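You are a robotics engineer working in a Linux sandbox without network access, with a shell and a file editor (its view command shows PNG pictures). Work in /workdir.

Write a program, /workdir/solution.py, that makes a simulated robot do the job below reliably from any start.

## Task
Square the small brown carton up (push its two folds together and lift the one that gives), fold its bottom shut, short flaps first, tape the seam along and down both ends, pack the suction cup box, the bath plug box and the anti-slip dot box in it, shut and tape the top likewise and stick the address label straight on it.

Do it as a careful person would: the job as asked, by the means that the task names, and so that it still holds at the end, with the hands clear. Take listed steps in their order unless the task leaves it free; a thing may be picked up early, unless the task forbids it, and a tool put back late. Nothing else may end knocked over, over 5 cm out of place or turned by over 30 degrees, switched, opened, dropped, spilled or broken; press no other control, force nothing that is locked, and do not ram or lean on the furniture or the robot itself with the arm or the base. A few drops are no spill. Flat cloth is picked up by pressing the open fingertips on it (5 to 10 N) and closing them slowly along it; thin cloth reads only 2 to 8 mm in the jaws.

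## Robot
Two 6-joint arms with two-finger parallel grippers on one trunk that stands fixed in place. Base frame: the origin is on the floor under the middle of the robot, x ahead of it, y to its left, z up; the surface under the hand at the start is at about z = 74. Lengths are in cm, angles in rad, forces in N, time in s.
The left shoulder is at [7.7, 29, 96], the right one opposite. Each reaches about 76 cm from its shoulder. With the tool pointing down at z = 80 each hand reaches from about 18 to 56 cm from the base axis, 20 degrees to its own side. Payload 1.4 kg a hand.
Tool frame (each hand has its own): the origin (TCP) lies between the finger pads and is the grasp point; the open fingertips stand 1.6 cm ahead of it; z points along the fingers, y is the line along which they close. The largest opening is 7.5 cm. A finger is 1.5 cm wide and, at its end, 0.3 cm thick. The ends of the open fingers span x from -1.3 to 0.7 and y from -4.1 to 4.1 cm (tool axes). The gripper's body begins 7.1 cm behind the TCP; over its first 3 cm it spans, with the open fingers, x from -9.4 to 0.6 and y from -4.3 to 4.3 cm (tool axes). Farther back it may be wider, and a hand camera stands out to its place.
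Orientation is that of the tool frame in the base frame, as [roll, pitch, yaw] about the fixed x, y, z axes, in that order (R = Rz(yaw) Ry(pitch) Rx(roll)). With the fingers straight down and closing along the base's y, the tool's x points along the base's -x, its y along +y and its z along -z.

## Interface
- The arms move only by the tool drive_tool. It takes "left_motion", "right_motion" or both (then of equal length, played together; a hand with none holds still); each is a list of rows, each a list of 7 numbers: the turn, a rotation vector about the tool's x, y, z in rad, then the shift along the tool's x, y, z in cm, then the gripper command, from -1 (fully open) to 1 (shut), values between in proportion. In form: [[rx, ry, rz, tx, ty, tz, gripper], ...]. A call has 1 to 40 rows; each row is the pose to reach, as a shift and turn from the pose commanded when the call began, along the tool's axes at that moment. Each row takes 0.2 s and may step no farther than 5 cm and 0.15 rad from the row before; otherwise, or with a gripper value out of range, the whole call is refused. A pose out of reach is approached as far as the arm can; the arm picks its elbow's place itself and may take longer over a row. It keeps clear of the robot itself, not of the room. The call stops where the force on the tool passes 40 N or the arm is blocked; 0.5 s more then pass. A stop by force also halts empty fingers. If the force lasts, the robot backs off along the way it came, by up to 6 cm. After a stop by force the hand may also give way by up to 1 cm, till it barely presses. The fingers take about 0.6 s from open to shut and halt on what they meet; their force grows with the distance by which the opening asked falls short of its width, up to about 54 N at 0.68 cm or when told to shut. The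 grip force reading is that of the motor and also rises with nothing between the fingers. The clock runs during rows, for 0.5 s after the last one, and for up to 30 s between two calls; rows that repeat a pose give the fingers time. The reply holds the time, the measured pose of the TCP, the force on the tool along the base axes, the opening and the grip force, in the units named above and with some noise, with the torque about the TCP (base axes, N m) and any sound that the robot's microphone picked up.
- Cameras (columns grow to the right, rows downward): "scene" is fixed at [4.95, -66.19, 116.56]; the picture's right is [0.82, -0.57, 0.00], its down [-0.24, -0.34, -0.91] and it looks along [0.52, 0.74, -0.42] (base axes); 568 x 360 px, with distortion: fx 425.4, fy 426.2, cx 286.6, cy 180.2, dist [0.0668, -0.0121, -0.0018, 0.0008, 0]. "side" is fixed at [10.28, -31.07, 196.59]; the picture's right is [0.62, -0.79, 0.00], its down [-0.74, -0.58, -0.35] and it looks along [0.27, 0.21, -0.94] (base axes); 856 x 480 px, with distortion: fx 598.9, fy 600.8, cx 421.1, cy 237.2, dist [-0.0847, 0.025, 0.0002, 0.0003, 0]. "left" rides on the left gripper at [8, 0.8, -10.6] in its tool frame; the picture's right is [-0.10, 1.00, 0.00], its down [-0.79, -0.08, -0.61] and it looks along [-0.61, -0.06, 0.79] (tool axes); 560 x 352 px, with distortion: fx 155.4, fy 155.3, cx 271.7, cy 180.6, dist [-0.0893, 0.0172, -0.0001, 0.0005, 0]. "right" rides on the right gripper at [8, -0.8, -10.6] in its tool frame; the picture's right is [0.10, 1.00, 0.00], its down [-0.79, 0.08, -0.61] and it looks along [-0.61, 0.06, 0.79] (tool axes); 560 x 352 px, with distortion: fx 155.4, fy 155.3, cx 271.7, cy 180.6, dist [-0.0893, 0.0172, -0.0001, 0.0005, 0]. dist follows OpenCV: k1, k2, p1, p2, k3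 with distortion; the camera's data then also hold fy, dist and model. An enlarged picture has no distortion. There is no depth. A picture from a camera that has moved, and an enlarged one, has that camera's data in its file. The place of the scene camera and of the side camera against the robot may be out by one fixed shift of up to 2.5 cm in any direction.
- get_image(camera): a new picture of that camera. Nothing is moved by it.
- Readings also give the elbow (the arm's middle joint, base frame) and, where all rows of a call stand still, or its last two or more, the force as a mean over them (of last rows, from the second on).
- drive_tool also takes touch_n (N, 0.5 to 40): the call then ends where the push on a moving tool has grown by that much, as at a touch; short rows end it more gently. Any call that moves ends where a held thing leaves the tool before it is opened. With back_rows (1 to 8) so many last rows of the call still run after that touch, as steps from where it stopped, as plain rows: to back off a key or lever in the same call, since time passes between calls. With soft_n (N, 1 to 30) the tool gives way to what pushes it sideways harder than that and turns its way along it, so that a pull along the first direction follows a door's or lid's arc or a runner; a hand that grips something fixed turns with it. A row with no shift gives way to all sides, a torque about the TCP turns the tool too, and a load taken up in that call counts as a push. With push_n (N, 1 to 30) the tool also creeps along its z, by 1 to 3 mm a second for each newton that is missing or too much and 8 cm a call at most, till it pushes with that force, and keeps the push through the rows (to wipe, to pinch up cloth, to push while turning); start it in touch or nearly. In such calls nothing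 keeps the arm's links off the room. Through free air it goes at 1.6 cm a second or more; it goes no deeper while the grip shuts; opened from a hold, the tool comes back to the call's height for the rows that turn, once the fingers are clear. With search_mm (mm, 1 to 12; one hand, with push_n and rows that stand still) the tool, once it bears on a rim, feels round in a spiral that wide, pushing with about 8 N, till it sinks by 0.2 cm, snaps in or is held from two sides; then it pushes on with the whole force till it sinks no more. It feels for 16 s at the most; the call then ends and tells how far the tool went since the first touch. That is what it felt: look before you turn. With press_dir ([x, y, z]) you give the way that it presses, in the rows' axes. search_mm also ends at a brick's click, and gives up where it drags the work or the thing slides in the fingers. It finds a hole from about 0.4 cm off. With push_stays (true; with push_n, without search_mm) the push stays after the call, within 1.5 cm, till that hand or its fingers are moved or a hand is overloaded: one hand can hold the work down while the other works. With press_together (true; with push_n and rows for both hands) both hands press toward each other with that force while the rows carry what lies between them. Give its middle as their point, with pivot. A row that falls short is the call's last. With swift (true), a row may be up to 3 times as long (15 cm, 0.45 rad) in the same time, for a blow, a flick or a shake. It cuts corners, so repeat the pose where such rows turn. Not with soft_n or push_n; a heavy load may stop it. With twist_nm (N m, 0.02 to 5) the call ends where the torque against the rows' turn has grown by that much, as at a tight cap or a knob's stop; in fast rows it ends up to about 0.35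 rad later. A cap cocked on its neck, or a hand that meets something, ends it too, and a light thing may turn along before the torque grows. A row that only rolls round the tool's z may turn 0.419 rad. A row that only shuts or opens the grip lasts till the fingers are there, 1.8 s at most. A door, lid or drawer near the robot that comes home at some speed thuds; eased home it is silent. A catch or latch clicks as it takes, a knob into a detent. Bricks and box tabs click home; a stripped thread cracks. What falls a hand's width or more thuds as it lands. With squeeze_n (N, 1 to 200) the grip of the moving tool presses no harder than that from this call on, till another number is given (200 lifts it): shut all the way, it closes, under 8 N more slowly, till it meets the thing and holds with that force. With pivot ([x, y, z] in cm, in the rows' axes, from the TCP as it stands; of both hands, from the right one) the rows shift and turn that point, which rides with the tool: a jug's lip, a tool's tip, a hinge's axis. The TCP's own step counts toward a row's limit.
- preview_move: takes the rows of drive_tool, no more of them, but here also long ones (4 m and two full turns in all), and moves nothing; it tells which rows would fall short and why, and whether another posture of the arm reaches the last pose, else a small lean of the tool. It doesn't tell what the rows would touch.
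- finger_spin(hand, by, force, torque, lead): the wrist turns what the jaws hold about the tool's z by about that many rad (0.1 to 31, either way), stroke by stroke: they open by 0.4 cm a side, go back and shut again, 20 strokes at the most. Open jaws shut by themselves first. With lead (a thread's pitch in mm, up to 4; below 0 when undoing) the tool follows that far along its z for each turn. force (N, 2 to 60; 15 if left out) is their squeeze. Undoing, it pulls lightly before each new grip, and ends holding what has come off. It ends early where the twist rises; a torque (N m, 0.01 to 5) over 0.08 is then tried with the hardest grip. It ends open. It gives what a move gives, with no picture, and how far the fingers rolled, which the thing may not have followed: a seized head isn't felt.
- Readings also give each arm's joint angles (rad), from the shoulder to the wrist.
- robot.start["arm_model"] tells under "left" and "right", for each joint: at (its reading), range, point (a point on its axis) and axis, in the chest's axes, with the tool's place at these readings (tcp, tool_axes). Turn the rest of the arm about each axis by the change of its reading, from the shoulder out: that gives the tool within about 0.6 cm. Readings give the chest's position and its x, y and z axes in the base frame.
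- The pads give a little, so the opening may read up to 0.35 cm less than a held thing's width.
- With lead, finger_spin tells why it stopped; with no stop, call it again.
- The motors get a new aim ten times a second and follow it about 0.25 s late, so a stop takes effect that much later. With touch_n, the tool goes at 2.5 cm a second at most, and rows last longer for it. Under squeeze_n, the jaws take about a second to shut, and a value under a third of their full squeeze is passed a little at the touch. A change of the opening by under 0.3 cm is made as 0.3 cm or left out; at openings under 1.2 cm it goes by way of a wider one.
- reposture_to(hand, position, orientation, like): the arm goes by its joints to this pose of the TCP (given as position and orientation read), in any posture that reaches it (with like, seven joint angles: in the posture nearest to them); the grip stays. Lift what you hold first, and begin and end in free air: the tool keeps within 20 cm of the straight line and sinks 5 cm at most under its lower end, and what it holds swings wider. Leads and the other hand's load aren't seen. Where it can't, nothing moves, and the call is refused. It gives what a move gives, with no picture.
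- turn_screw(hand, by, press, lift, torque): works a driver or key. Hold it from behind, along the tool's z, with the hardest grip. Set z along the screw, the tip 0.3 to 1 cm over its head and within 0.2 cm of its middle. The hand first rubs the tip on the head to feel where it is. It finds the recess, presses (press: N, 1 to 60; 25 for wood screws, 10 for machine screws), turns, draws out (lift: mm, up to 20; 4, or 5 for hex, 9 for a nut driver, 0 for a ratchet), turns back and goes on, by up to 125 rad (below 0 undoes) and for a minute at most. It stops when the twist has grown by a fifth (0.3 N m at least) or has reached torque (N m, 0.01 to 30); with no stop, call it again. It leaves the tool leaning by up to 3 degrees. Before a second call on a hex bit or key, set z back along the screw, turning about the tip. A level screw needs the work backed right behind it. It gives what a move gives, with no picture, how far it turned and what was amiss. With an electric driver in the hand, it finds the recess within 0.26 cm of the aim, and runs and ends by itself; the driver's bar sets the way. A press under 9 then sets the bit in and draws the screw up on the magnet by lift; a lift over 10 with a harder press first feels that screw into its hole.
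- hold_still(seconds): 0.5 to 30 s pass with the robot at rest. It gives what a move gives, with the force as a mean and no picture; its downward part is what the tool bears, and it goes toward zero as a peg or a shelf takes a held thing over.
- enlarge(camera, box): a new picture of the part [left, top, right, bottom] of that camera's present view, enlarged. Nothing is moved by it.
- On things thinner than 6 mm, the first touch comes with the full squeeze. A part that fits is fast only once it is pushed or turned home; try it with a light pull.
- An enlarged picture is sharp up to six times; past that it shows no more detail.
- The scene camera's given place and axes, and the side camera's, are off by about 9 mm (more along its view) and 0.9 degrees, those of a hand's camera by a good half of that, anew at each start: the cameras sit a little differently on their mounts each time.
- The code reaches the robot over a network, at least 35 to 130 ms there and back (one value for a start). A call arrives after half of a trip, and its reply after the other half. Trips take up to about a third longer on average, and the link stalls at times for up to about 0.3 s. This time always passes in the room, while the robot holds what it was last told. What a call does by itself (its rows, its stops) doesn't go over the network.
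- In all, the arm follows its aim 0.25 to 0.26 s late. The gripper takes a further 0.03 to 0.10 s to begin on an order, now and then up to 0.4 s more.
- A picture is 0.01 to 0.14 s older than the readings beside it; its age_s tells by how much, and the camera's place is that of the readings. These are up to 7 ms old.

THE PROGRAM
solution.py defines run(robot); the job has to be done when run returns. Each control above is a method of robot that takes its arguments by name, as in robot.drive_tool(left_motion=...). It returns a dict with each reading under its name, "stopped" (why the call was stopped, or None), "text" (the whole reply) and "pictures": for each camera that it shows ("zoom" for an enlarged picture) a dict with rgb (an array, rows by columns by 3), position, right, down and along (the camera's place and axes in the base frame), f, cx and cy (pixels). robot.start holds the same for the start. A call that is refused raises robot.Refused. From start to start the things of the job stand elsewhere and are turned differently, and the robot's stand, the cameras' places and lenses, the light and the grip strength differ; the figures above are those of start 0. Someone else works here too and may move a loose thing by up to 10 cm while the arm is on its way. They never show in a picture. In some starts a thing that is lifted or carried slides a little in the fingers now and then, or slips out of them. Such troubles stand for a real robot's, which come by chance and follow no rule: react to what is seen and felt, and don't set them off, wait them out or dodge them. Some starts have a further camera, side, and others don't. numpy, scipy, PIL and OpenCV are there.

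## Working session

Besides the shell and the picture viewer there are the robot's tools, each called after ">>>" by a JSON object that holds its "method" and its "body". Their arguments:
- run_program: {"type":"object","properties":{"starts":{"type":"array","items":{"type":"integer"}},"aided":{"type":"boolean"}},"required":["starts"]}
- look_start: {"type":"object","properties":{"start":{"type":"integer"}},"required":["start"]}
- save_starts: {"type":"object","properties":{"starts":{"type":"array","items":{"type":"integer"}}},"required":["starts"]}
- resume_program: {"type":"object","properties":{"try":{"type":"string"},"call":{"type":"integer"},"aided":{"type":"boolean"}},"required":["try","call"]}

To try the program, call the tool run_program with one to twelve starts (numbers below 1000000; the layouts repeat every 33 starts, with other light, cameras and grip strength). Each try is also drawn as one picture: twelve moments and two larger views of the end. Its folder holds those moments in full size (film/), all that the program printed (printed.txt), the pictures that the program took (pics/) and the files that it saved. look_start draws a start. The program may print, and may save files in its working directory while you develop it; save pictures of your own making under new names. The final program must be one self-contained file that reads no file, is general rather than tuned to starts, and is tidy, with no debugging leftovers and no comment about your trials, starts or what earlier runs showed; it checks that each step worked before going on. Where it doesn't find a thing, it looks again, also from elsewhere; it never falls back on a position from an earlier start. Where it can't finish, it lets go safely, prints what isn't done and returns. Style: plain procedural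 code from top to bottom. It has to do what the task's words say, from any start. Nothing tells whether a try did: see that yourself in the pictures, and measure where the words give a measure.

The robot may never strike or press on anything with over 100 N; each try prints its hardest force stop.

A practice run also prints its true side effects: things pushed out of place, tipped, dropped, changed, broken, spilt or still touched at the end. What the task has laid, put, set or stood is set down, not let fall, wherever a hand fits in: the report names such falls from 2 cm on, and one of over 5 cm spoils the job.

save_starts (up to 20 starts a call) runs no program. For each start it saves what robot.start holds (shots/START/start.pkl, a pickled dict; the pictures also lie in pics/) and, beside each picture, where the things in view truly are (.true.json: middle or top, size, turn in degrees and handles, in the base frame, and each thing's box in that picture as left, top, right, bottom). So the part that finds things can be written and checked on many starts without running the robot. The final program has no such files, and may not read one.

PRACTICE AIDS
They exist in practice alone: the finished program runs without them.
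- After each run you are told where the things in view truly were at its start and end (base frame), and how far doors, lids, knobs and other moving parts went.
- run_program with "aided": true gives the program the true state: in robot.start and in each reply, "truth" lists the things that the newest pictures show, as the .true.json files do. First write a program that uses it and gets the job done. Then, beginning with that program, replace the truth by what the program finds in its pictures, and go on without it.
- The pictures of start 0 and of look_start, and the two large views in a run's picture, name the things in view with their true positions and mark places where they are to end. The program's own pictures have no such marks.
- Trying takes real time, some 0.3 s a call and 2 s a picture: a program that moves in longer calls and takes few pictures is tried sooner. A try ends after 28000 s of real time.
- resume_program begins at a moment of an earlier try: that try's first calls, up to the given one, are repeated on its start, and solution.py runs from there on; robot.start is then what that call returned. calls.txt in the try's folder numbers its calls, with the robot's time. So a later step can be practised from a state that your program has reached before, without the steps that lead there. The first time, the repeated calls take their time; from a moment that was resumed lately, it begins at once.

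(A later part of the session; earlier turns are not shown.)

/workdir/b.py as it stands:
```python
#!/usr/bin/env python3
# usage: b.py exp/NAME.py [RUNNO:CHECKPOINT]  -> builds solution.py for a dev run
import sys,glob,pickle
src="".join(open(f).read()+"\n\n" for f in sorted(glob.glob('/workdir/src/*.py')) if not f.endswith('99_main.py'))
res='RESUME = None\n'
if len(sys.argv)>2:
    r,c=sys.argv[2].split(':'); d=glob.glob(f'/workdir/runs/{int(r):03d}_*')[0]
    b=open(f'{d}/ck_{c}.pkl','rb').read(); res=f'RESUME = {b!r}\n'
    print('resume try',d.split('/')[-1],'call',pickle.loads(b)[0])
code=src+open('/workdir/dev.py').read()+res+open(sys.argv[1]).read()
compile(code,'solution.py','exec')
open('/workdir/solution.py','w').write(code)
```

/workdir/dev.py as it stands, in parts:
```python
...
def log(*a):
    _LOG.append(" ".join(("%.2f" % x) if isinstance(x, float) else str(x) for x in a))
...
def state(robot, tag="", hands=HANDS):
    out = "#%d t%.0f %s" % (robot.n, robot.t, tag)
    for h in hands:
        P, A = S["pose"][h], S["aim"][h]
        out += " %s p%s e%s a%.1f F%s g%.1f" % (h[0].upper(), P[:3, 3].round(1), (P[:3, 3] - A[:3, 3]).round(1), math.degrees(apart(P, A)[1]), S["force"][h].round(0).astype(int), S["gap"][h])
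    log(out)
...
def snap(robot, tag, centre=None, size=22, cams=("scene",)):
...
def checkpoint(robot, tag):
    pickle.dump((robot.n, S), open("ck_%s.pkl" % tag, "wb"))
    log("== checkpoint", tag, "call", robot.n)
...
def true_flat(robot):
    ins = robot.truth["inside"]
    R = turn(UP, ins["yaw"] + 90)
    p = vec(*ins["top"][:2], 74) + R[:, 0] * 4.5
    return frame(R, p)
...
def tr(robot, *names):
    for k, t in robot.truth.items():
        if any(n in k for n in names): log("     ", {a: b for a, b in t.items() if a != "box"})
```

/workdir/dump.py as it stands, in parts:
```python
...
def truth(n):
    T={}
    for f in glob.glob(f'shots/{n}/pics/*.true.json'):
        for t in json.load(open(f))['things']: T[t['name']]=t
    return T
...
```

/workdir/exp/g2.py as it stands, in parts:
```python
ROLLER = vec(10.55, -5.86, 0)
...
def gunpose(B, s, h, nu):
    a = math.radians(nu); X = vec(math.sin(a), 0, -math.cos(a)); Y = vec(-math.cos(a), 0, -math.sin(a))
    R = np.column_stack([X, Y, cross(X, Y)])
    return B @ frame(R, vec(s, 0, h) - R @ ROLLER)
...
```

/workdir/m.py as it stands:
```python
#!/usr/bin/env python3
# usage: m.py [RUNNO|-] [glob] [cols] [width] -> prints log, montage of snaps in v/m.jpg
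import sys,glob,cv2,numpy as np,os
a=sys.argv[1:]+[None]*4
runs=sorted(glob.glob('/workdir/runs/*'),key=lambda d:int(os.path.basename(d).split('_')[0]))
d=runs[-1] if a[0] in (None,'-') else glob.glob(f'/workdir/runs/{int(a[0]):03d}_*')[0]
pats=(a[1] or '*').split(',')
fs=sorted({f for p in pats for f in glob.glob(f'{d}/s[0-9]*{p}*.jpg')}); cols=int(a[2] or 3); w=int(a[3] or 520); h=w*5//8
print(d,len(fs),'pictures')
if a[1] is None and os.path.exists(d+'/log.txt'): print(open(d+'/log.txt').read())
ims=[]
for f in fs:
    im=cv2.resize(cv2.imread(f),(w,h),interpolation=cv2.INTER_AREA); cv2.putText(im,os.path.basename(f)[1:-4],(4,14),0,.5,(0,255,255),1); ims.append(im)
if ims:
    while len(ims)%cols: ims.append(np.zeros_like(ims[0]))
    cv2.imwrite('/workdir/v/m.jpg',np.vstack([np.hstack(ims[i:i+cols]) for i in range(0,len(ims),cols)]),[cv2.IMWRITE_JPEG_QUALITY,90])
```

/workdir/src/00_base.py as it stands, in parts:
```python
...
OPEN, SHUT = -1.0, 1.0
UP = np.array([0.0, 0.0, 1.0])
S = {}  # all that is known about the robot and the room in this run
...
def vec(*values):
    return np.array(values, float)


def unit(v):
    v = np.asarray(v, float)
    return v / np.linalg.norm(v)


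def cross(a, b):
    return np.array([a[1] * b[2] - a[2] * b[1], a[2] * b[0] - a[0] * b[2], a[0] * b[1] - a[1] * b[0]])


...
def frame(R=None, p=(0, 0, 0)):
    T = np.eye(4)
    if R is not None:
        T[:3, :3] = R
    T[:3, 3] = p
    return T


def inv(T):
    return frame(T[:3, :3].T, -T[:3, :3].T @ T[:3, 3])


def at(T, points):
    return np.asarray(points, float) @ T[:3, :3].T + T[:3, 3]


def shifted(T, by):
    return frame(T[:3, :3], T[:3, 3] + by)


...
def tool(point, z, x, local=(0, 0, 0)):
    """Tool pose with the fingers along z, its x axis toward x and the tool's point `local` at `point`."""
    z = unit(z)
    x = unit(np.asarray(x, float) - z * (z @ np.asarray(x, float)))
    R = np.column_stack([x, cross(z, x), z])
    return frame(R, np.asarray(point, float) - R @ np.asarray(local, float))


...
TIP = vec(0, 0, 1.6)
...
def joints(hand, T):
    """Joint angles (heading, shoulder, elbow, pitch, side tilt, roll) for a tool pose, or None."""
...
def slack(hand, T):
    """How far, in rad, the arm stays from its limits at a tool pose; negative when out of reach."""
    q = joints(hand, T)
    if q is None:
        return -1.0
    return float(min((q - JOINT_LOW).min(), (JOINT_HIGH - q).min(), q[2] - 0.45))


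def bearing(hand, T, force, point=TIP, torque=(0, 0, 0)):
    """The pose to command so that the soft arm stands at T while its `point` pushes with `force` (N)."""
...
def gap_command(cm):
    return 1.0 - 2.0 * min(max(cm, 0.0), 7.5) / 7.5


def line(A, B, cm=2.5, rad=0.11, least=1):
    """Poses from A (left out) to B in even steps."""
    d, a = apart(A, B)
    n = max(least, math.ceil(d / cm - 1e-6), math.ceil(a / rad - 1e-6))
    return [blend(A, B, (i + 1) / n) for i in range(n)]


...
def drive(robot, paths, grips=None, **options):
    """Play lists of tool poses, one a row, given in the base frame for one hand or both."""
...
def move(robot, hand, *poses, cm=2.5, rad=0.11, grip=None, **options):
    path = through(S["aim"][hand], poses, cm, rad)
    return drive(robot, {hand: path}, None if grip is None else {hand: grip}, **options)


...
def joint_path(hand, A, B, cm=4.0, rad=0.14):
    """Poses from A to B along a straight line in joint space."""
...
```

View /workdir/v/m.jpg

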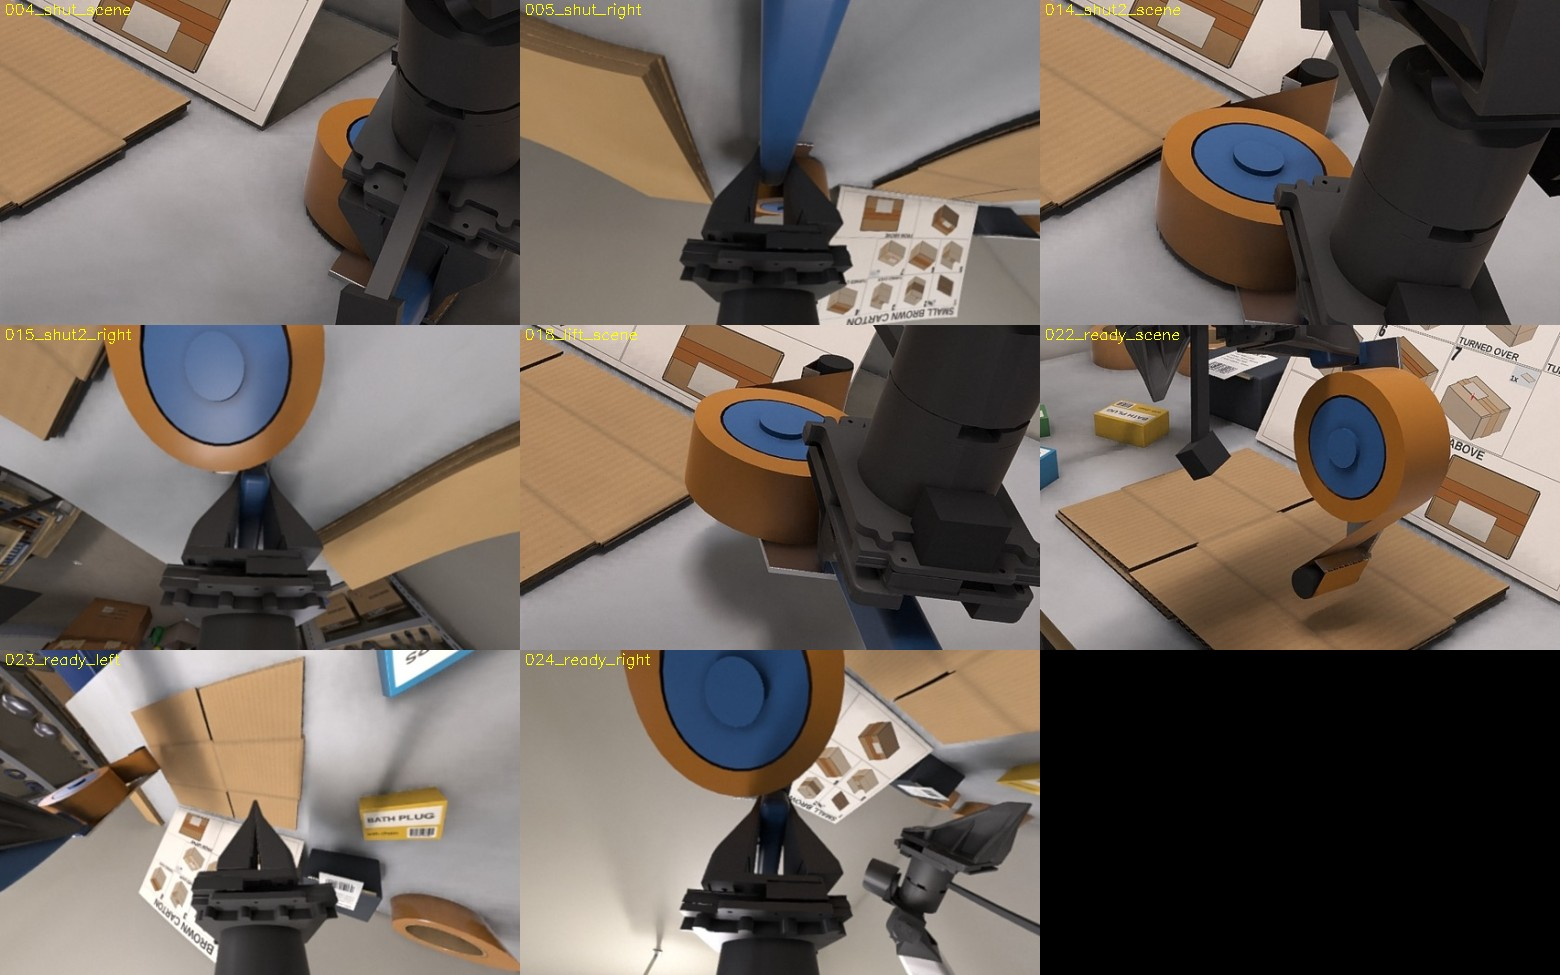

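```bash
cd /workdir && sed -n '1,/^def experiment/p' exp/g2.py | head -n -1 > exp/_gun.py && cat >> exp/_gun.py <<'E'
COM = vec(-1.5, -1, 0)
def gun_aim(G, force=(0, 0, 0)):
    T = G @ S["held"]
    r = at(G, ROLLER)
    return bearing("right", T, vec(*force) + UP * 4.5, at(inv(T), r), cross(at(G, COM) - r, UP * 4.5) / 100)
def gun_state(robot, tag, B):
    G = inv(B) @ S["pose"]["right"] @ inv(S["held"])
    t = robot.truth.get("blue tape gun", {})
    log("#%d" % robot.n, tag, "roller", at(G, ROLLER), "nu %.0f" % math.degrees(math.atan2(G[0, 0], -G[2, 0])), "axis", G[:3, 2], "F", (B[:3, :3].T @ S["force"]["right"]).round(0), "true low", t.get("foot_top_z"), "in", robot.truth.get("inside", {}).get("top"))
E
cat exp/_gun.py > exp/g3.py && cat >> exp/g3.py <<'E'
def experiment(robot):
    F, B = S["F"], S["B"]
    S["dev_centre"] = at(B, (-5, 0, 3))
    T = F @ tool((0, 9, 0.6), (0, -.5, -1), (-1, 0, 0), TIP)
    move(robot, "left", T, bearing("left", T, -UP * 15)); state(robot, "hold", ["left"])
    def go(tag, *keys, cm=1.0):
        move(robot, "right", *[gun_aim(gunpose(B, s, h, nu), B[:3, :3] @ vec(*f)) for s, h, nu, f in keys], cm=cm, rad=0.06); gun_state(robot, tag, B)
    N = (0, 0, 0)
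    go("above", (-14, 3, -10, N))
    go("touch", (-14, 1.15, -10, (0, 0, -6)))
    snap(robot, "touch", size=12)
    for s in (-10, -6, -2):
        go("roll", (s, 1.15, -10, (0, 0, -6)))
    snap(robot, "roll", size=14)
    checkpoint(robot, "rolled")
    go("lift", (2, 4, -10, N))
    snap(robot, "lift", size=14)
    go("down", (4, 1.15, -10, (0, 0, -6)))
    snap(robot, "down", size=14)
    checkpoint(robot, "down")
    for nu in (10, 25, 35, 45, 55):
        go("tilt", (4, 1.15, nu, (0, 0, -6)))
        if nu > 20: snap(robot, "tilt%d" % nu, at(B, (0, 0, 3)), size=10)
    go("off", (6, 6, 45, N))
    snap(robot, "off", size=14)
    tr(robot, "tape")
E
./b.py exp/g3.py 17:ready
```

```text
resume try 017_start0 call 24
```

>>> {"method": "resume_program", "body": {"try": "017_start0", "call": 24, "aided": true}}

```text
start 0: the program ran to its end; ended at 69 s after 23 calls; force stops 0; side effects: order carton left is still touched; order gun is still touched; picture: runs/018_start0/film.png
truly, at the start (base frame, cm): suction cup box middle [30.2, 14.2, 75.8], turned -61.0 degrees; small brown carton inside top [39.8, -7.0, 81.8], turned -87.0 degrees; bath plug box middle [47.3, 17.1, 75.5], turned 116.0 degrees; anti-slip dot box middle [32.8, 26.1, 75.3], turned 164.0 degrees; address label middle [60.8, 14.3, 81.5], turned -78.0 degrees; small brown carton left bottom flap middle [35.6, -3.7, 74.8], turned to 0.0 degrees (shut 90.0, open 0.0); small brown carton front bottom flap middle [35.4, -7.3, 74.2], turned to 0.0 degrees (shut 90.0, open 0.0); small brown carton back bottom flap middle [36.1, -22.2, 75.1], turned to 0.0 degrees (shut 90.0, open 0.0); small brown carton left wall middle [44.1, -3.3, 74.8], turned to 2.0 degrees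 (shut 90.0, open 0.0); small brown carton right bottom flap middle [36.6, -25.7, 74.4], turned to -0.0 degrees (shut 90.0, open 0.0); small brown carton back wall middle [44.9, -21.8, 75.1], turned to 178.0 degrees (shut 90.0, open 0.0); small brown carton right wall middle [45.1, -25.3, 74.4], turned to 2.0 degrees (shut 90.0, open 0.0); small brown carton left top flap middle [52.6, -2.9, 74.8], turned to 0.0 degrees (shut 90.0, open 0.0); small brown carton front top flap middle [53.1, -6.4, 74.2], turned to 0.0 degrees (shut 90.0, open 0.0); small brown carton back top flap middle [53.8, -21.4, 75.1], turned to 0.0 degrees (shut 90.0, open 0.0); label feeder middle [64.1, 15.0, 77.7], turned -78.0 degrees
truly, at the end (base frame, cm): small brown carton middle [44.2, -6.9, 74.2], turned -87.0 degrees; suction cup box middle [30.2, 14.2, 75.8], turned -61.0 degrees; small brown carton inside top [39.8, -7.1, 81.8], turned -87.0 degrees; bath plug box middle [47.3, 17.1, 75.5], turned 116.0 degrees; anti-slip dot box middle [32.8, 26.1, 75.3], turned 164.0 degrees; address label middle [60.8, 14.3, 81.5], turned -78.0 degrees; blue tape gun middle [44.1, -22.6, 87.3], turned 108.0 degrees; small brown carton left wall middle [44.1, -3.3, 74.8], turned to 2.0 degrees (shut 90.0, open 0.0); small brown carton left bottom flap middle [35.6, -3.8, 74.8], turned to 0.0 degrees (shut 90.0, open 0.0); small brown carton left top flap middle [52.6, -2.9, 74.8], turned to 0.0 degrees (shut 90.0, open 0.0); small brown carton front bottom flap middle [35.4, -7.3, 74.2], turned to 0.0 degrees (shut 90.0, open 0.0); small brown carton front top flap middle [53.1, -6.4, 74.2], turned to 0.1 degrees (shut 90.0, open 0.0); small brown carton back wall middle [45.0, -21.8, 75.1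], turned to 178.0 degrees (shut 90.0, open 0.0); small brown carton right wall middle [45.1, -25.4, 74.4], turned to 2.0 degrees (shut 90.0, open 0.0); small brown carton back bottom flap middle [36.1, -22.3, 75.1], turned to 0.0 degrees (shut 90.0, open 0.0); small brown carton back top flap middle [53.8, -21.4, 75.1], turned to 0.0 degrees (shut 90.0, open 0.0)
truly, parts that move: small brown carton left bottom flap turns from 90 (shut) to 0 (open) degrees: 0 at the start, 0 to 0 on the way, 0 at the end; small brown carton front bottom flap turns from 90 (shut) to 0 (open) degrees: 0 at the start, 0 to 0 on the way, 0 at the end; small brown carton back bottom flap turns from 90 (shut) to 0 (open) degrees: 0 at the start, 0 to 0 on the way, 0 at the end; small brown carton left wall turns from 90 (shut) to 0 (open) degrees: 2 at the start, 2 to 2 on the way, 2 at the end; small brown carton right bottom flap turns from 90 (shut) to 0 (open) degrees: -0 at the start, -0 to -0 on the way, 0 at the end; small brown carton back wall turns from 90 (shut) to 0 (open) degrees: 178 at the start, 178 to 178 on the way, 178 at the end; small brown carton right wall turns from 90 (shut) to 0 (open) degrees: 2 at the start, 2 to 2 on the way, 2 at the end; small brown carton left top flap turns from 90 (shut) to 0 (open) degrees: 0 at the start, 0 to 0 on the way, 0 at the end
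```

```bash
cd /workdir && ./m.py
```

```text
/workdir/runs/018_start0 9 pictures
#25 t40 hold L p[43.6  3.5 75.7] e[ 2.5 -2.9  5.2] a9.4 F[-1  1 16] g0.0
#26 above roller [-14.3   -0.11   3.36] nu -11 axis [ 0.  1. -0.] F [-0.  0. -2.] true low [76.7, 109.4] in [39.8, -7.1, 81.8]
#27 touch roller [-14.04  -0.13   1.47] nu -10 axis [ 0.  1. -0.] F [-0.  1.  2.] true low [75.0, 107.6] in [39.8, -7.1, 81.8]
#29 roll roller [-10.74  -0.08   1.44] nu -11 axis [ 0.01  1.   -0.01] F [-1.  2.  4.] true low [75.0, 107.7] in [39.8, -7.1, 81.8]
#30 roll roller [-6.56 -0.15  1.41] nu -11 axis [ 0.01  1.   -0.01] F [-2.  1.  3.] true low [75.0, 107.7] in [39.8, -7.1, 81.8]
#31 roll roller [-2.65 -0.2   1.37] nu -11 axis [ 0.01  1.   -0.01] F [-2.  0.  3.] true low [75.0, 107.7] in [39.8, -7.1, 81.8]
== checkpoint rolled call 32
#33 lift roller [1.65 0.37 3.3 ] nu -11 axis [-0.01  1.    0.01] F [-0. -0. -5.] true low [76.6, 109.5] in [39.8, -7.1, 81.8]
#35 down roller [ 3.49 -0.05  1.38] nu -10 axis [ 0.    1.   -0.01] F [-0.  1.  3.] true low [75.0, 107.7] in [39.8, -7.1, 81.8]
== checkpoint down call 36
#37 tilt roller [ 3.6  -0.67  1.42] nu 9 axis [ 0.01  1.   -0.02] F [ 1. -2. -0.] true low [73.7, 105.8] in [39.8, -7.1, 81.8]
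#38 tilt roller [ 3.38 -0.48  1.31] nu 24 axis [ 0.01  1.   -0.01] F [ 0. -1.  4.] true low [70.9, 104.1] in [39.8, -7.1, 81.8]
#40 tilt roller [ 3.51 -0.6   1.21] nu 34 axis [ 0.01  1.   -0.01] F [0. 0. 2.] true low [69.2, 101.7] in [39.8, -7.1, 81.8]
#42 tilt roller [ 3.66 -0.28  1.54] nu 43 axis [-0.01  1.   -0.  ] F [-1.  4. 18.] true low [68.5, 99.4] in [39.8, -7.1, 81.8]
#44 tilt roller [ 2.86 -3.1   4.28] nu 61 axis [0.07 0.99 0.08] F [-6. -3. 34.] true low [70.5, 96.1] in [39.8, -7.1, 81.8]
#46 off roller [6.12 0.32 5.65] nu 45 axis [-0.    1.    0.01] F [ 0.  0. -7.] true low [71.8, 102.7] in [39.8, -7.1, 81.8]
      {'name': 'blue tape gun', 'centre': [44.1, -22.6, 87.3], 'size': [30.7, 12.5, 5.8], 'yaw': 108.0, 'tilt': 82, 'foot_top_z': [71.8, 102.7], 'handles': [[46.2, -27.8, 95.0]]}
real time 46 s, calls 47, sim 69 s
```

View /workdir/v/m.jpg

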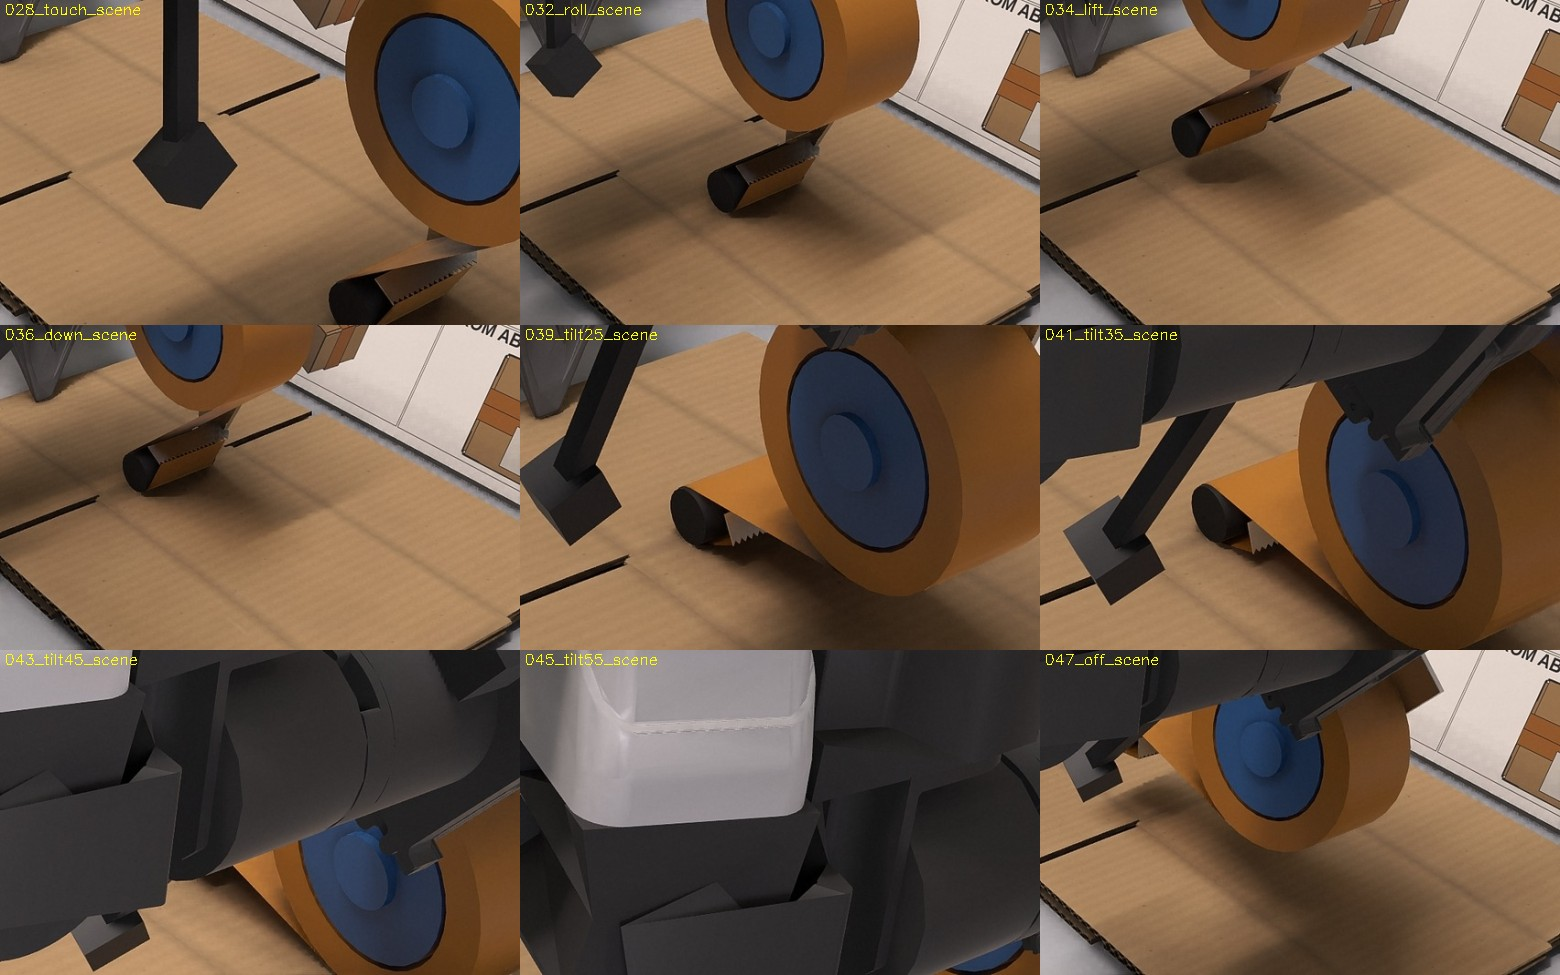

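```bash
cd /workdir && cat exp/_gun.py > exp/g4.py && cat >> exp/g4.py <<'E'
def experiment(robot):
    F, B = S["F"], S["B"]
    S["dev_centre"] = at(B, (-5, 0, 3))
    T = F @ tool((0, 9, 0.6), (0, -.5, -1), (-1, 0, 0), TIP)
    move(robot, "left", T, bearing("left", T, -UP * 15)); state(robot, "hold", ["left"])
    def go(tag, *keys, cm=1.0):
        move(robot, "right", *[gun_aim(gunpose(B, s, h, nu), B[:3, :3] @ vec(*f)) for s, h, nu, f in keys], cm=cm, rad=0.09); gun_state(robot, tag, B)
    N = (0, 0, 0)
    for nu, f in ((-10, 18), (25, 15), (-45, 15)):
        go("above", (-14, 3, nu, N))
        go("touch", (-14, 1.15, nu, (0, 0, -f)))
        robot.hold_still(seconds=1.5)
        go("roll", (-8, 1.15, nu, (0, 0, -f)))
        snap(robot, "roll%d" % nu, at(B, (-10, 0, 2)), size=12)
        go("lift", (-8, 4, nu, N))
        snap(robot, "lift%d" % nu, at(B, (-10, 0, 2)), size=12)
    go("touch", (-4, 3, -10, N), (-4, 1.15, -10, (0, 0, -12)))
    go("back", (-10, 1.15, -10, (0, 0, -12)))
    snap(robot, "back", at(B, (-10, 0, 2)), size=12)
E
./b.py exp/g4.py 17:ready
```

```text
resume try 017_start0 call 24
```

>>> {"method": "resume_program", "body": {"try": "017_start0", "call": 24, "aided": true}}

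```text
start 0: the program ran to its end; ended at 90 s after 25 calls; force stops 0; side effects: order carton left is still touched; order gun is still touched; picture: runs/019_start0/film.png
truly, at the start (base frame, cm): suction cup box middle [30.2, 14.2, 75.8], turned -61.0 degrees; small brown carton inside top [39.8, -7.0, 81.8], turned -87.0 degrees; bath plug box middle [47.3, 17.1, 75.5], turned 116.0 degrees; anti-slip dot box middle [32.8, 26.1, 75.3], turned 164.0 degrees; address label middle [60.8, 14.3, 81.5], turned -78.0 degrees; small brown carton left bottom flap middle [35.6, -3.7, 74.8], turned to 0.0 degrees (shut 90.0, open 0.0); small brown carton front bottom flap middle [35.4, -7.3, 74.2], turned to 0.0 degrees (shut 90.0, open 0.0); small brown carton back bottom flap middle [36.1, -22.2, 75.1], turned to 0.0 degrees (shut 90.0, open 0.0); small brown carton left wall middle [44.1, -3.3, 74.8], turned to 2.0 degrees (shut 90.0, open 0.0); small brown carton right bottom flap middle [36.6, -25.7, 74.4], turned to -0.0 degrees (shut 90.0, open 0.0); small brown carton back wall middle [44.9, -21.8, 75.1], turned to 178.0 degrees (shut 90.0, open 0.0); small brown carton right wall middle [45.1, -25.3, 74.4], turned to 2.0 degrees (shut 90.0, open 0.0); small brown carton left top flap middle [52.6, -2.9, 74.8], turned to 0.0 degrees (shut 90.0, open 0.0); small brown carton front top flap middle [53.1, -6.4, 74.2], turned to 0.0 degrees (shut 90.0, open 0.0); small brown carton back top flap middle [53.8, -21.4, 75.1], turned to 0.0 degrees (shut 90.0, open 0.0); label feeder middle [64.1, 15.0, 77.7], turned -78.0 degrees
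truly, at the end (base frame, cm): small brown carton middle [44.3, -6.9, 74.2], turned -87.0 degrees; suction cup box middle [30.2, 14.2, 75.8], turned -61.0 degrees; small brown carton inside top [39.8, -7.1, 81.8], turned -87.0 degrees; bath plug box middle [47.3, 17.1, 75.5], turned 116.0 degrees; anti-slip dot box middle [32.8, 26.1, 75.3], turned 164.0 degrees; address label middle [60.8, 14.3, 81.5], turned -78.0 degrees; small brown carton left wall middle [44.1, -3.4, 74.8], turned to 2.0 degrees (shut 90.0, open 0.0); blue tape gun middle [45.4, -25.7, 91.2], turned -95.0 degrees; small brown carton left bottom flap middle [35.6, -3.8, 74.8], turned to 0.0 degrees (shut 90.0, open 0.0); small brown carton left top flap middle [52.6, -3.0, 74.8], turned to 0.0 degrees (shut 90.0, open 0.0); small brown carton front bottom flap middle [35.4, -7.3, 74.2], turned to 0.0 degrees (shut 90.0, open 0.0); small brown carton front top flap middle [53.1, -6.5, 74.2], turned to 0.0 degrees (shut 90.0, open 0.0); small brown carton back wall middle [45.0, -21.9, 75.1], turned to 178.0 degrees (shut 90.0, open 0.0); small brown carton right wall middle [45.1, -25.4, 74.4], turned to 2.0 degrees (shut 90.0, open 0.0); small brown carton back top flap middle [53.8, -21.4, 75.1], turned to 0.0 degrees (shut 90.0, open 0.0); small brown carton back bottom flap middle [36.1, -22.3, 75.1], turned to 0.0 degrees (shut 90.0, open 0.0)
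truly, parts that move: small brown carton left bottom flap turns from 90 (shut) to 0 (open) degrees: 0 at the start, 0 to 0 on the way, 0 at the end; small brown carton front bottom flap turns from 90 (shut) to 0 (open) degrees: 0 at the start, 0 to 0 on the way, 0 at the end; small brown carton back bottom flap turns from 90 (shut) to 0 (open) degrees: 0 at the start, 0 to 0 on the way, 0 at the end; small brown carton left wall turns from 90 (shut) to 0 (open) degrees: 2 at the start, 2 to 2 on the way, 2 at the end; small brown carton right bottom flap turns from 90 (shut) to 0 (open) degrees: -0 at the start, -0 to -0 on the way, 0 at the end; small brown carton back wall turns from 90 (shut) to 0 (open) degrees: 178 at the start, 178 to 178 on the way, 178 at the end; small brown carton right wall turns from 90 (shut) to 0 (open) degrees: 2 at the start, 2 to 2 on the way, 2 at the end; small brown carton left top flap turns from 90 (shut) to 0 (open) degrees: 0 at the start, 0 to 0 on the way, 0 at the end
```

```bash
cd /workdir && ./m.py | cut -c1-150
```

```text
/workdir/runs/019_start0 7 pictures
#25 t40 hold L p[43.5  3.5 75.7] e[ 2.4 -2.9  5.2] a9.4 F[ 0  1 14] g0.0
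#26 above roller [-14.07  -0.2    3.38] nu -11 axis [-0.  1. -0.] F [-1. -0. -2.] true low [76.8, 109.4] in [39.8, -7.1, 81.8]
#27 touch roller [-13.99   0.15   0.87] nu -10 axis [-0.  1.  0.] F [-1.  1. 14.] true low [75.1, 107.5] in [39.8, -7.1, 81.8]
#29 roll roller [-9.72  0.23  0.94] nu -12 axis [ 0.02  1.   -0.  ] F [-1.  0. 12.] true low [75.0, 107.8] in [39.8, -7.1, 81.8]
#31 lift roller [-8.3   0.74  3.24] nu -10 axis [0.   1.   0.03] F [ 0.  0. -5.] true low [76.5, 109.3] in [39.8, -7.1, 81.8]
#33 above roller [-13.89   0.42   2.84] nu 25 axis [0.01 1.   0.01] F [ 1.  2. -2.] true low [72.1, 105.3] in [39.8, -7.1, 81.8]
#34 touch roller [-14.76   0.18   0.66] nu 23 axis [-0.01  1.   -0.  ] F [-1.  1.  9.] true low [70.6, 103.8] in [39.8, -7.1, 81.8]
#36 roll roller [-9.94 -0.77  0.74] nu 22 axis [ 0.02  1.   -0.02] F [-2. -3.  8.] true low [70.9, 104.0] in [39.8, -7.1, 81.8]
#38 lift roller [-7.99  0.56  3.36] nu 25 axis [0.   1.   0.02] F [ 0.  0. -4.] true low [72.4, 105.8] in [39.8, -7.1, 81.8]
#40 above roller [-14.2    0.22   2.92] nu -45 axis [-0.    1.    0.01] F [-1.  2. -3.] true low [75.9, 106.4] in [39.8, -7.1, 81.8]
#41 touch roller [-13.3   -0.33   0.96] nu -42 axis [ 0.01  1.   -0.02] F [ 1.  1. 11.] true low [74.7, 105.3] in [39.8, -7.1, 81.8]
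#43 roll roller [-9.09  0.63  0.92] nu -46 axis [0.02 1.   0.01] F [-2.  1. 10.] true low [74.7, 104.3] in [39.8, -7.1, 81.8]
#45 lift roller [-8.39  0.29  3.34] nu -46 axis [-0.    1.    0.01] F [ 1. -1. -6.] true low [76.5, 106.6] in [39.8, -7.1, 81.8]
#47 touch roller [-4.09  0.07  1.23] nu -10 axis [-0.  1. -0.] F [0. 1. 9.] true low [75.0, 107.8] in [39.8, -7.1, 81.8]
#48 back roller [-8.49 -0.51  1.27] nu -8 axis [-0.02  1.   -0.02] F [ 1. -0.  6.] true low [75.1, 107.4] in [39.8, -7.1, 81.8]
real time 80 s, calls 49, sim 89 s
```

View /workdir/v/m.jpg

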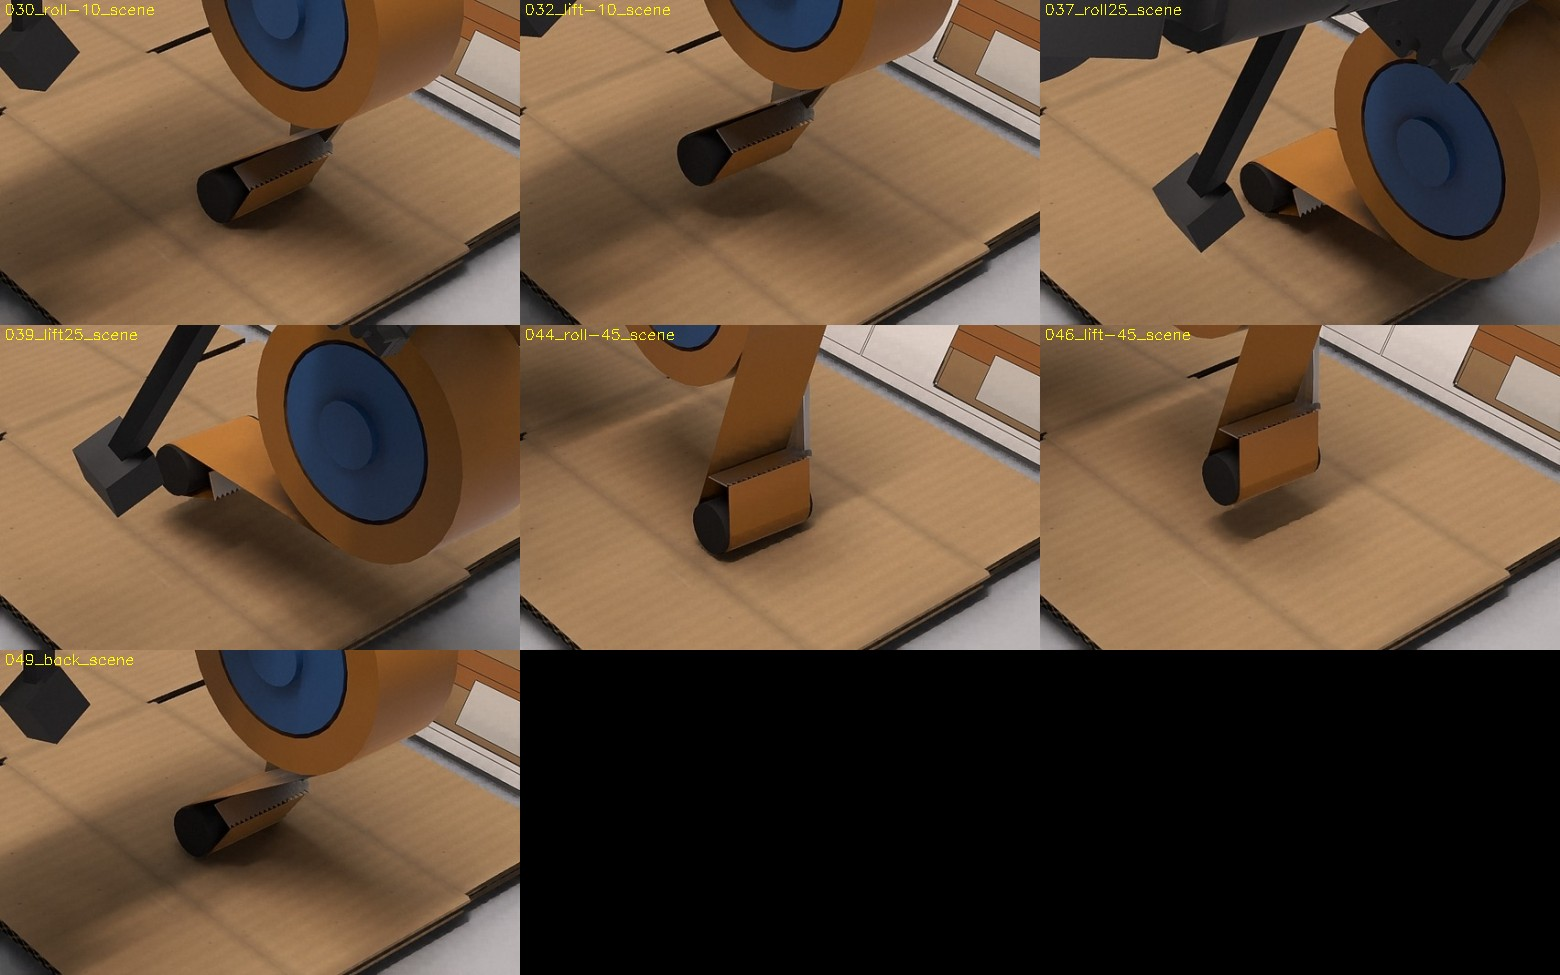

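```bash
cd /workdir && python3 - <<'E'
import pickle,numpy as np
np.set_printoptions(precision=2,suppress=True)
R=pickle.load(open('/workdir/runs/015_start0/rec.pkl','rb'))
for r in R:
    if r[0] in (33,):
        T={t['name']:t for t in r[3]['truth']}
        f=T['small brown carton front bottom flap']; y=np.array(f['axis']); print(f)
        y=y/np.linalg.norm(y)*np.sign(y[1]); x=np.cross(y,[0,0,1]); M=np.array([x,y,[0,0,1]])
        o=np.array(f['pivot'])+5.05*x; o[2]=74
        for k,t in T.items():
            if 'carton' in k: print(k[18:],{a:(M@(np.array(b).reshape(-1)-o) if a in('centre','pivot','top','handles') else M@b if a=='axis' else b) for a,b in t.items() if a not in('name','box','moves','shut_open')})
R=pickle.load(open('/workdir/runs/019_start0/rec.pkl','rb'))
print([t for t in R[-2][3]['truth'] if t['name']=='small brown carton'])
E
```

```text
{'name': 'small brown carton front bottom flap', 'centre': [34.8, -6.2, 74.2], 'handles': [[31.9, -2.6, 74.2]], 'moves': 'turns', 'axis': [0.02, 1.0, 0.0], 'pivot': [38.6, -6.2, 74.2], 'now': 0.5, 'shut_open': [90.0, 0.0]}
 {'centre': array([0.05, 0.  , 0.2 ]), 'size': [22.0, 10.1, 0.4], 'yaw': -91.0, 'tilt': 0, 'foot_top_z': [74.0, 74.4]}
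 inside {'top': array([-4.45,  0.01,  7.8 ]), 'size': [20.8, 13.8], 'yaw': -91.0}
 right wall {'centre': array([  0.06, -10.4 ,   7.8 ]), 'axis': array([-1.,  0.,  0.]), 'pivot': array([  0.07, -11.  ,   0.3 ]), 'now': 96.1}
 right bottom flap {'centre': array([ -8.44, -10.47,   7.8 ]), 'handles': array([-11.44, -10.73,   5.4 ]), 'axis': array([ 0.  , -0.11, -0.99]), 'pivot': array([ -4.64, -10.39,   7.8 ]), 'now': -0.0}
 back wall {'centre': array([ 0.02,  1.6 , 15.5 ]), 'axis': array([-1.,  0.,  0.]), 'pivot': array([ 0.04, -9.4 , 15.3 ]), 'now': 83.9}
 right top flap {'centre': array([  8.56, -10.33,   7.8 ]), 'handles': array([ 11.56, -10.37,   7.8 ]), 'axis': array([-0.  ,  0.11,  0.99]), 'pivot': array([  4.76, -10.41,   7.8 ]), 'now': -0.0}
 back bottom flap {'centre': array([-8.88,  1.52, 15.5 ]), 'handles': array([-11.81,  -2.04,  15.5 ]), 'axis': array([-0., -1.,  0.]), 'pivot': array([-5.08,  1.6 , 15.5 ]), 'now': 0.0}
 back top flap {'centre': array([ 8.92,  1.68, 15.5 ]), 'handles': array([11.92,  1.64, 15.4 ]), 'axis': array([0., 1., 0.]), 'pivot': array([ 5.12,  1.6 , 15.5 ]), 'now': 0.1}
 front bottom flap {'centre': array([-8.85, -0.08,  0.2 ]), 'handles': array([-11.82,   3.47,   0.2 ]), 'axis': array([0., 1., 0.]), 'pivot': array([-5.05,  0.  ,  0.2 ]), 'now': 0.5}
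 front top flap {'centre': array([8.85, 0.08, 0.3 ]), 'handles': array([11.85,  0.04,  0.3 ]), 'axis': array([-0., -1.,  0.]), 'pivot': array([5.05, 0.  , 0.2 ]), 'now': 1.2}
 left bottom flap {'centre': array([-8.49, 11.93,  7.8 ]), 'handles': array([-11.49,  12.17,  10.2 ]), 'axis': array([-0.  ,  0.11,  0.99]), 'pivot': array([-4.69, 12.01,  7.8 ]), 'now': -0.0}
 left wall {'centre': array([-0.09, 12.  ,  7.8 ]), 'axis': array([-1.,  0.,  0.]), 'pivot': array([-0. , 12.6, 15.3]), 'now': 96.1}
[{'name': 'small brown carton', 'centre': [44.3, -6.9, 74.2], 'size': [22.0, 10.1, 0.4], 'yaw': -87.0, 'tilt': 0, 'foot_top_z': [74.0, 74.3]}]
```

```bash
cd /workdir && cat > src/10_carton.py <<'E'
# ---------------------------------------------------------------- the carton
# Its frame: origin in the middle of the tube, z toward the top flaps, y toward the left wall, x toward the front wall.

LONG, WIDE, HIGH, FLAP, CARD = 22.0, 15.0, 10.1, 7.6, 0.35
SIDES = ("front", "right", "back", "left")
ENDS = {"bottom": -1, "top": 1}


def sin(degrees):
    return math.sin(math.radians(degrees))


def cos(degrees):
    return math.cos(math.radians(degrees))


def wall(side, theta):
    """Middle of a wall, its direction round the tube, its outward normal, half its length and half its height."""
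    across = vec(-sin(theta), -cos(theta), 0)
    if side in ("front", "back"):
        sign = 1 if side == "front" else -1
        normal = vec(sign, 0, 0)
        return -sign * across * WIDE / 2 + normal * CARD / 2, vec(0, 1, 0), normal, LONG / 2, HIGH / 2
    sign = 1 if side == "left" else -1
    normal = sign * vec(-cos(theta), sin(theta), 0)
    return vec(0, sign * LONG / 2, 0) + normal * CARD / 2, across, normal, WIDE / 2, HIGH / 2 - CARD


def flap(side, end, theta, angle):
    """Middle of a flap's hinge, the hinge's direction, the flap's direction, its outward normal and half its width."""
    middle, along, normal, half, high = wall(side, theta)
    out = UP * ENDS[end]
    return middle + out * high, along, out * cos(angle) - normal * sin(angle), normal * cos(angle) + out * sin(angle), half - 0.45
E
cat >> dev.py <<'E'
def true_carton(robot):
    T = robot.truth
    th = T["left wall"]["now"] if "left wall" in T else T["right wall"]["now"] if "right wall" in T else 180 - T["back wall"]["now"] if "back wall" in T else S.get("dev_theta", 90)
    S["dev_theta"] = th
    a, b, flaps = [], [], {}
    for s in SIDES:
        if s + " wall" in T: a.append(wall(s, th)[0]); b.append(T[s + " wall"]["centre"])
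        for e in ENDS:
            t = T.get("%s %s flap" % (s, e))
            if t:
                flaps[s, e] = t["now"]; h, _, d, _, _ = flap(s, e, th, t["now"])
                a += [h, h + d * 3.8]; b += [t["pivot"], t["centre"]]
    a, b = np.array(a), np.array(b)
    if len(a) < 4: log("true_carton: too few parts"); return None, th, flaps
    R = Rotation.align_vectors(b - b.mean(0), a - a.mean(0))[0].as_matrix()
    return frame(R, b.mean(0) - R @ a.mean(0)), th, flaps
def carton_state(robot, tag=""):
    C, th, fl = true_carton(robot)
    g = lambda e: " ".join("%3.0f" % fl[s, e] if (s, e) in fl else "  ?" for s in ("left", "right", "front", "back"))
    log("     %s wall %.0f | bot LRFB %s | top %s" % (tag, th, g("bottom"), g("top")), *(() if C is None else ("| c", C[:3, 3].round(1), "y", C[:3, 1].round(2), "z", C[:3, 2].round(2))))
    return C, th, fl
def jmove(robot, hand, *poses, **kw):
    path, A = [], S["aim"][hand]
    for T in poses:
        if slack(hand, T) < 0: log("SLACK", hand, slack(hand, T), joints(hand, T))
        path += joint_path(hand, A, T); A = T
    return drive(robot, {hand: path}, **kw)
def both(robot, L, R, cm=2.5, rad=0.11, **kw):
    pl, pr = [S["aim"]["left"]], [S["aim"]["right"]]
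    for A, B in zip(L, R):
        n = max(len(line(pl[-1], A, cm, rad)), len(line(pr[-1], B, cm, rad)))
        pl += line(pl[-1], A, cm, rad, n); pr += line(pr[-1], B, cm, rad, n)
    return drive(robot, {"left": pl[1:], "right": pr[1:]}, **kw)
E
sed -i '/^def jmove/,/return drive/d' exp/_gun.py
cat > exp/s1.py <<'E'
def experiment(robot):
    F = true_flat(robot); S["F"] = F
    S["dev_centre"] = at(F, (0, -8, 6))
    def tp(p, lean, local=TIP):
        return F @ tool(p, (0, sin(lean), -cos(lean)), (-1, 0, 0), local)
    X, u = -1, F[:3, 1]
    both(robot, [tp((X, 13, 8), -35), tp((X, 12.5, -0.8), -35)], [tp((X, -28, 8), 0), tp((X, -27.5, -0.6), 0)], grips={"left": SHUT, "right": SHUT})
    for f, z in [(3, 0), (10, 1), (16, 2), (21, 2), (25, 2), (29, 2)]:
        L = bearing("left", tp((X, 11.3, 0), -35), -u * f - UP * (3 + f * z / 37)); R = bearing("right", tp((X, -26.3, z), 0), u * f + UP * (f * z / 37 + (2 if z else -2)))
        both(robot, [L], [R], cm=1); state(robot, "push%d" % f)
        if carton_state(robot)[1] > 8: break
    checkpoint(robot, "popped")
    def pair(a, slide, f, lean):
        corner = vec(X, -11 - 15 * cos(a) - slide, 15 * sin(a)); foot = vec(X, 11 - slide, 0)
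        d = F[:3, :3] @ unit(corner - foot)
        return bearing("left", tp(foot + vec(0, 0.4, 0), lean), d * f * vec(1, 1, 0) - UP * 3), bearing("right", tp(corner + vec(0, -0.7, -1.2), 0), -d * f * vec(1, 1, 0) - UP * (d[2] * f))
    def stage(keys):
        P = [pair(*k) for k in keys]
        both(robot, [p[0] for p in P], [p[1] for p in P], cm=0.8); state(robot, "a%d" % keys[-1][0]); return carton_state(robot)
    stage([(15, 0.5, 18, -35), (30, 2, 13, -35)])
    stage([(45, 4.4, 9, -35), (60, 7.5, 7, -38)])
    stage([(75, 11, 5, -42), (90, 14, 4, -45), (100, 14, 4, -48)])
    snap(robot, "a100", size=25)
    checkpoint(robot, "a100")
    stage([(85, 14, 1, -48), (70, 14, 0, -48), (55, 14, -1, -48), (45, 14, -3, -48)])
    move(robot, "right", shifted(S["aim"]["right"], -u * 2 + UP * 7), grip=gap_command(4))
    C, th, _ = carton_state(robot)
    snap(robot, "rest", size=25)
    checkpoint(robot, "rest")
E
./b.py exp/s1.py
```

```text
(no output)
```

>>> {"method": "run_program", "body": {"starts": [0], "aided": true}}

```text
start 0: the program ran to its end; ended at 27 s after 13 calls; force stops 0; side effects: none; picture: runs/020_start0/film.png
truly, at the start (base frame, cm): suction cup box middle [30.2, 14.2, 75.8], turned -61.0 degrees; small brown carton inside top [39.8, -7.0, 81.8], turned -87.0 degrees; bath plug box middle [47.3, 17.1, 75.5], turned 116.0 degrees; anti-slip dot box middle [32.8, 26.1, 75.3], turned 164.0 degrees; address label middle [60.8, 14.3, 81.5], turned -78.0 degrees; small brown carton left bottom flap middle [35.6, -3.7, 74.8], turned to 0.0 degrees (shut 90.0, open 0.0); small brown carton front bottom flap middle [35.4, -7.3, 74.2], turned to 0.0 degrees (shut 90.0, open 0.0); small brown carton back bottom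 flap middle [36.1, -22.2, 75.1], turned to 0.0 degrees (shut 90.0, open 0.0); small brown carton left wall middle [44.1, -3.3, 74.8], turned to 2.0 degrees (shut 90.0, open 0.0); small brown carton right bottom flap middle [36.6, -25.7, 74.4], turned to -0.0 degrees (shut 90.0, open 0.0); small brown carton back wall middle [44.9, -21.8, 75.1], turned to 178.0 degrees (shut 90.0, open 0.0); small brown carton right wall middle [45.1, -25.3, 74.4], turned to 2.0 degrees (shut 90.0, open 0.0); small brown carton left top flap middle [52.6, -2.9, 74.8], turned to 0.0 degrees (shut 90.0, open 0.0); small brown carton front top flap middle [53.1, -6.4, 74.2], turned to 0.0 degrees (shut 90.0, open 0.0); small brown carton back top flap middle [53.8, -21.4, 75.1], turned to 0.0 degrees (shut 90.0, open 0.0); label feeder middle [64.1, 15.0, 77.7], turned -78.0 degrees
truly, at the end (base frame, cm): small brown carton middle [43.9, -20.0, 74.2], turned -86.0 degrees; suction cup box middle [30.2, 14.2, 75.8], turned -61.0 degrees; small brown carton inside top [39.5, -20.4, 81.8], turned -86.0 degrees; bath plug box middle [47.3, 17.1, 75.5], turned 116.0 degrees; anti-slip dot box middle [32.8, 26.1, 75.3], turned 164.0 degrees; address label middle [60.8, 14.3, 81.5], turned -78.0 degrees; small brown carton left wall middle [43.5, -14.6, 79.4], turned to 40.6 degrees (shut 90.0, open 0.0); small brown carton left top flap middle [52.0, -14.0, 79.4], turned to -0.0 degrees (shut 90.0, open 0.0); small brown carton left bottom flap middle [35.0, -15.3, 79.4], turned to -0.0 degrees (shut 90.0, open 0.0); small brown carton front top flap middle [52.8, -19.4, 74.2], turned to 0.1 degrees (shut 90.0, open 0.0); small brown carton front bottom flap middle [35.1, -20.7, 74.2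], turned to 0.1 degrees (shut 90.0, open 0.0); small brown carton right wall middle [45.2, -36.8, 79.1], turned to 40.6 degrees (shut 90.0, open 0.0); small brown carton back wall middle [44.8, -31.4, 84.3], turned to 139.4 degrees (shut 90.0, open 0.0); small brown carton right bottom flap middle [36.7, -37.4, 79.1], turned to -0.0 degrees (shut 90.0, open 0.0); small brown carton right top flap middle [53.7, -36.1, 79.1], turned to -0.0 degrees (shut 90.0, open 0.0); small brown carton back bottom flap middle [35.9, -32.0, 84.3], turned to 0.0 degrees (shut 90.0, open 0.0)
truly, parts that move: small brown carton left bottom flap turns from 90 (shut) to 0 (open) degrees: 0 at the start, 0 to 0 on the way, -0 at the end; small brown carton front bottom flap turns from 90 (shut) to 0 (open) degrees: 0 at the start, 0 to 0.1 on the way, 0.1 at the end; small brown carton back bottom flap turns from 90 (shut) to 0 (open) degrees: 0 at the start, 0 to 0 on the way, 0 at the end; small brown carton left wall turns from 90 (shut) to 0 (open) degrees: 2 at the start, 2 to 99.9 on the way, 40.6 at the end; small brown carton right bottom flap turns from 90 (shut) to 0 (open) degrees: -0 at the start, -0 to -0 on the way, -0 at the end; small brown carton back wall turns from 90 (shut) to 0 (open) degrees: 178 at the start, 80.1 to 178 on the way, 139.4 at the end; small brown carton right wall turns from 90 (shut) to 0 (open) degrees: 2 at the start, 2 to 99.9 on the way, 40.6 at the end; small brown carton left top flap turns from 90 (shut) to 0 (open) degrees: 0 at the start, 0 to 0 on the way, -0 at the end
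```

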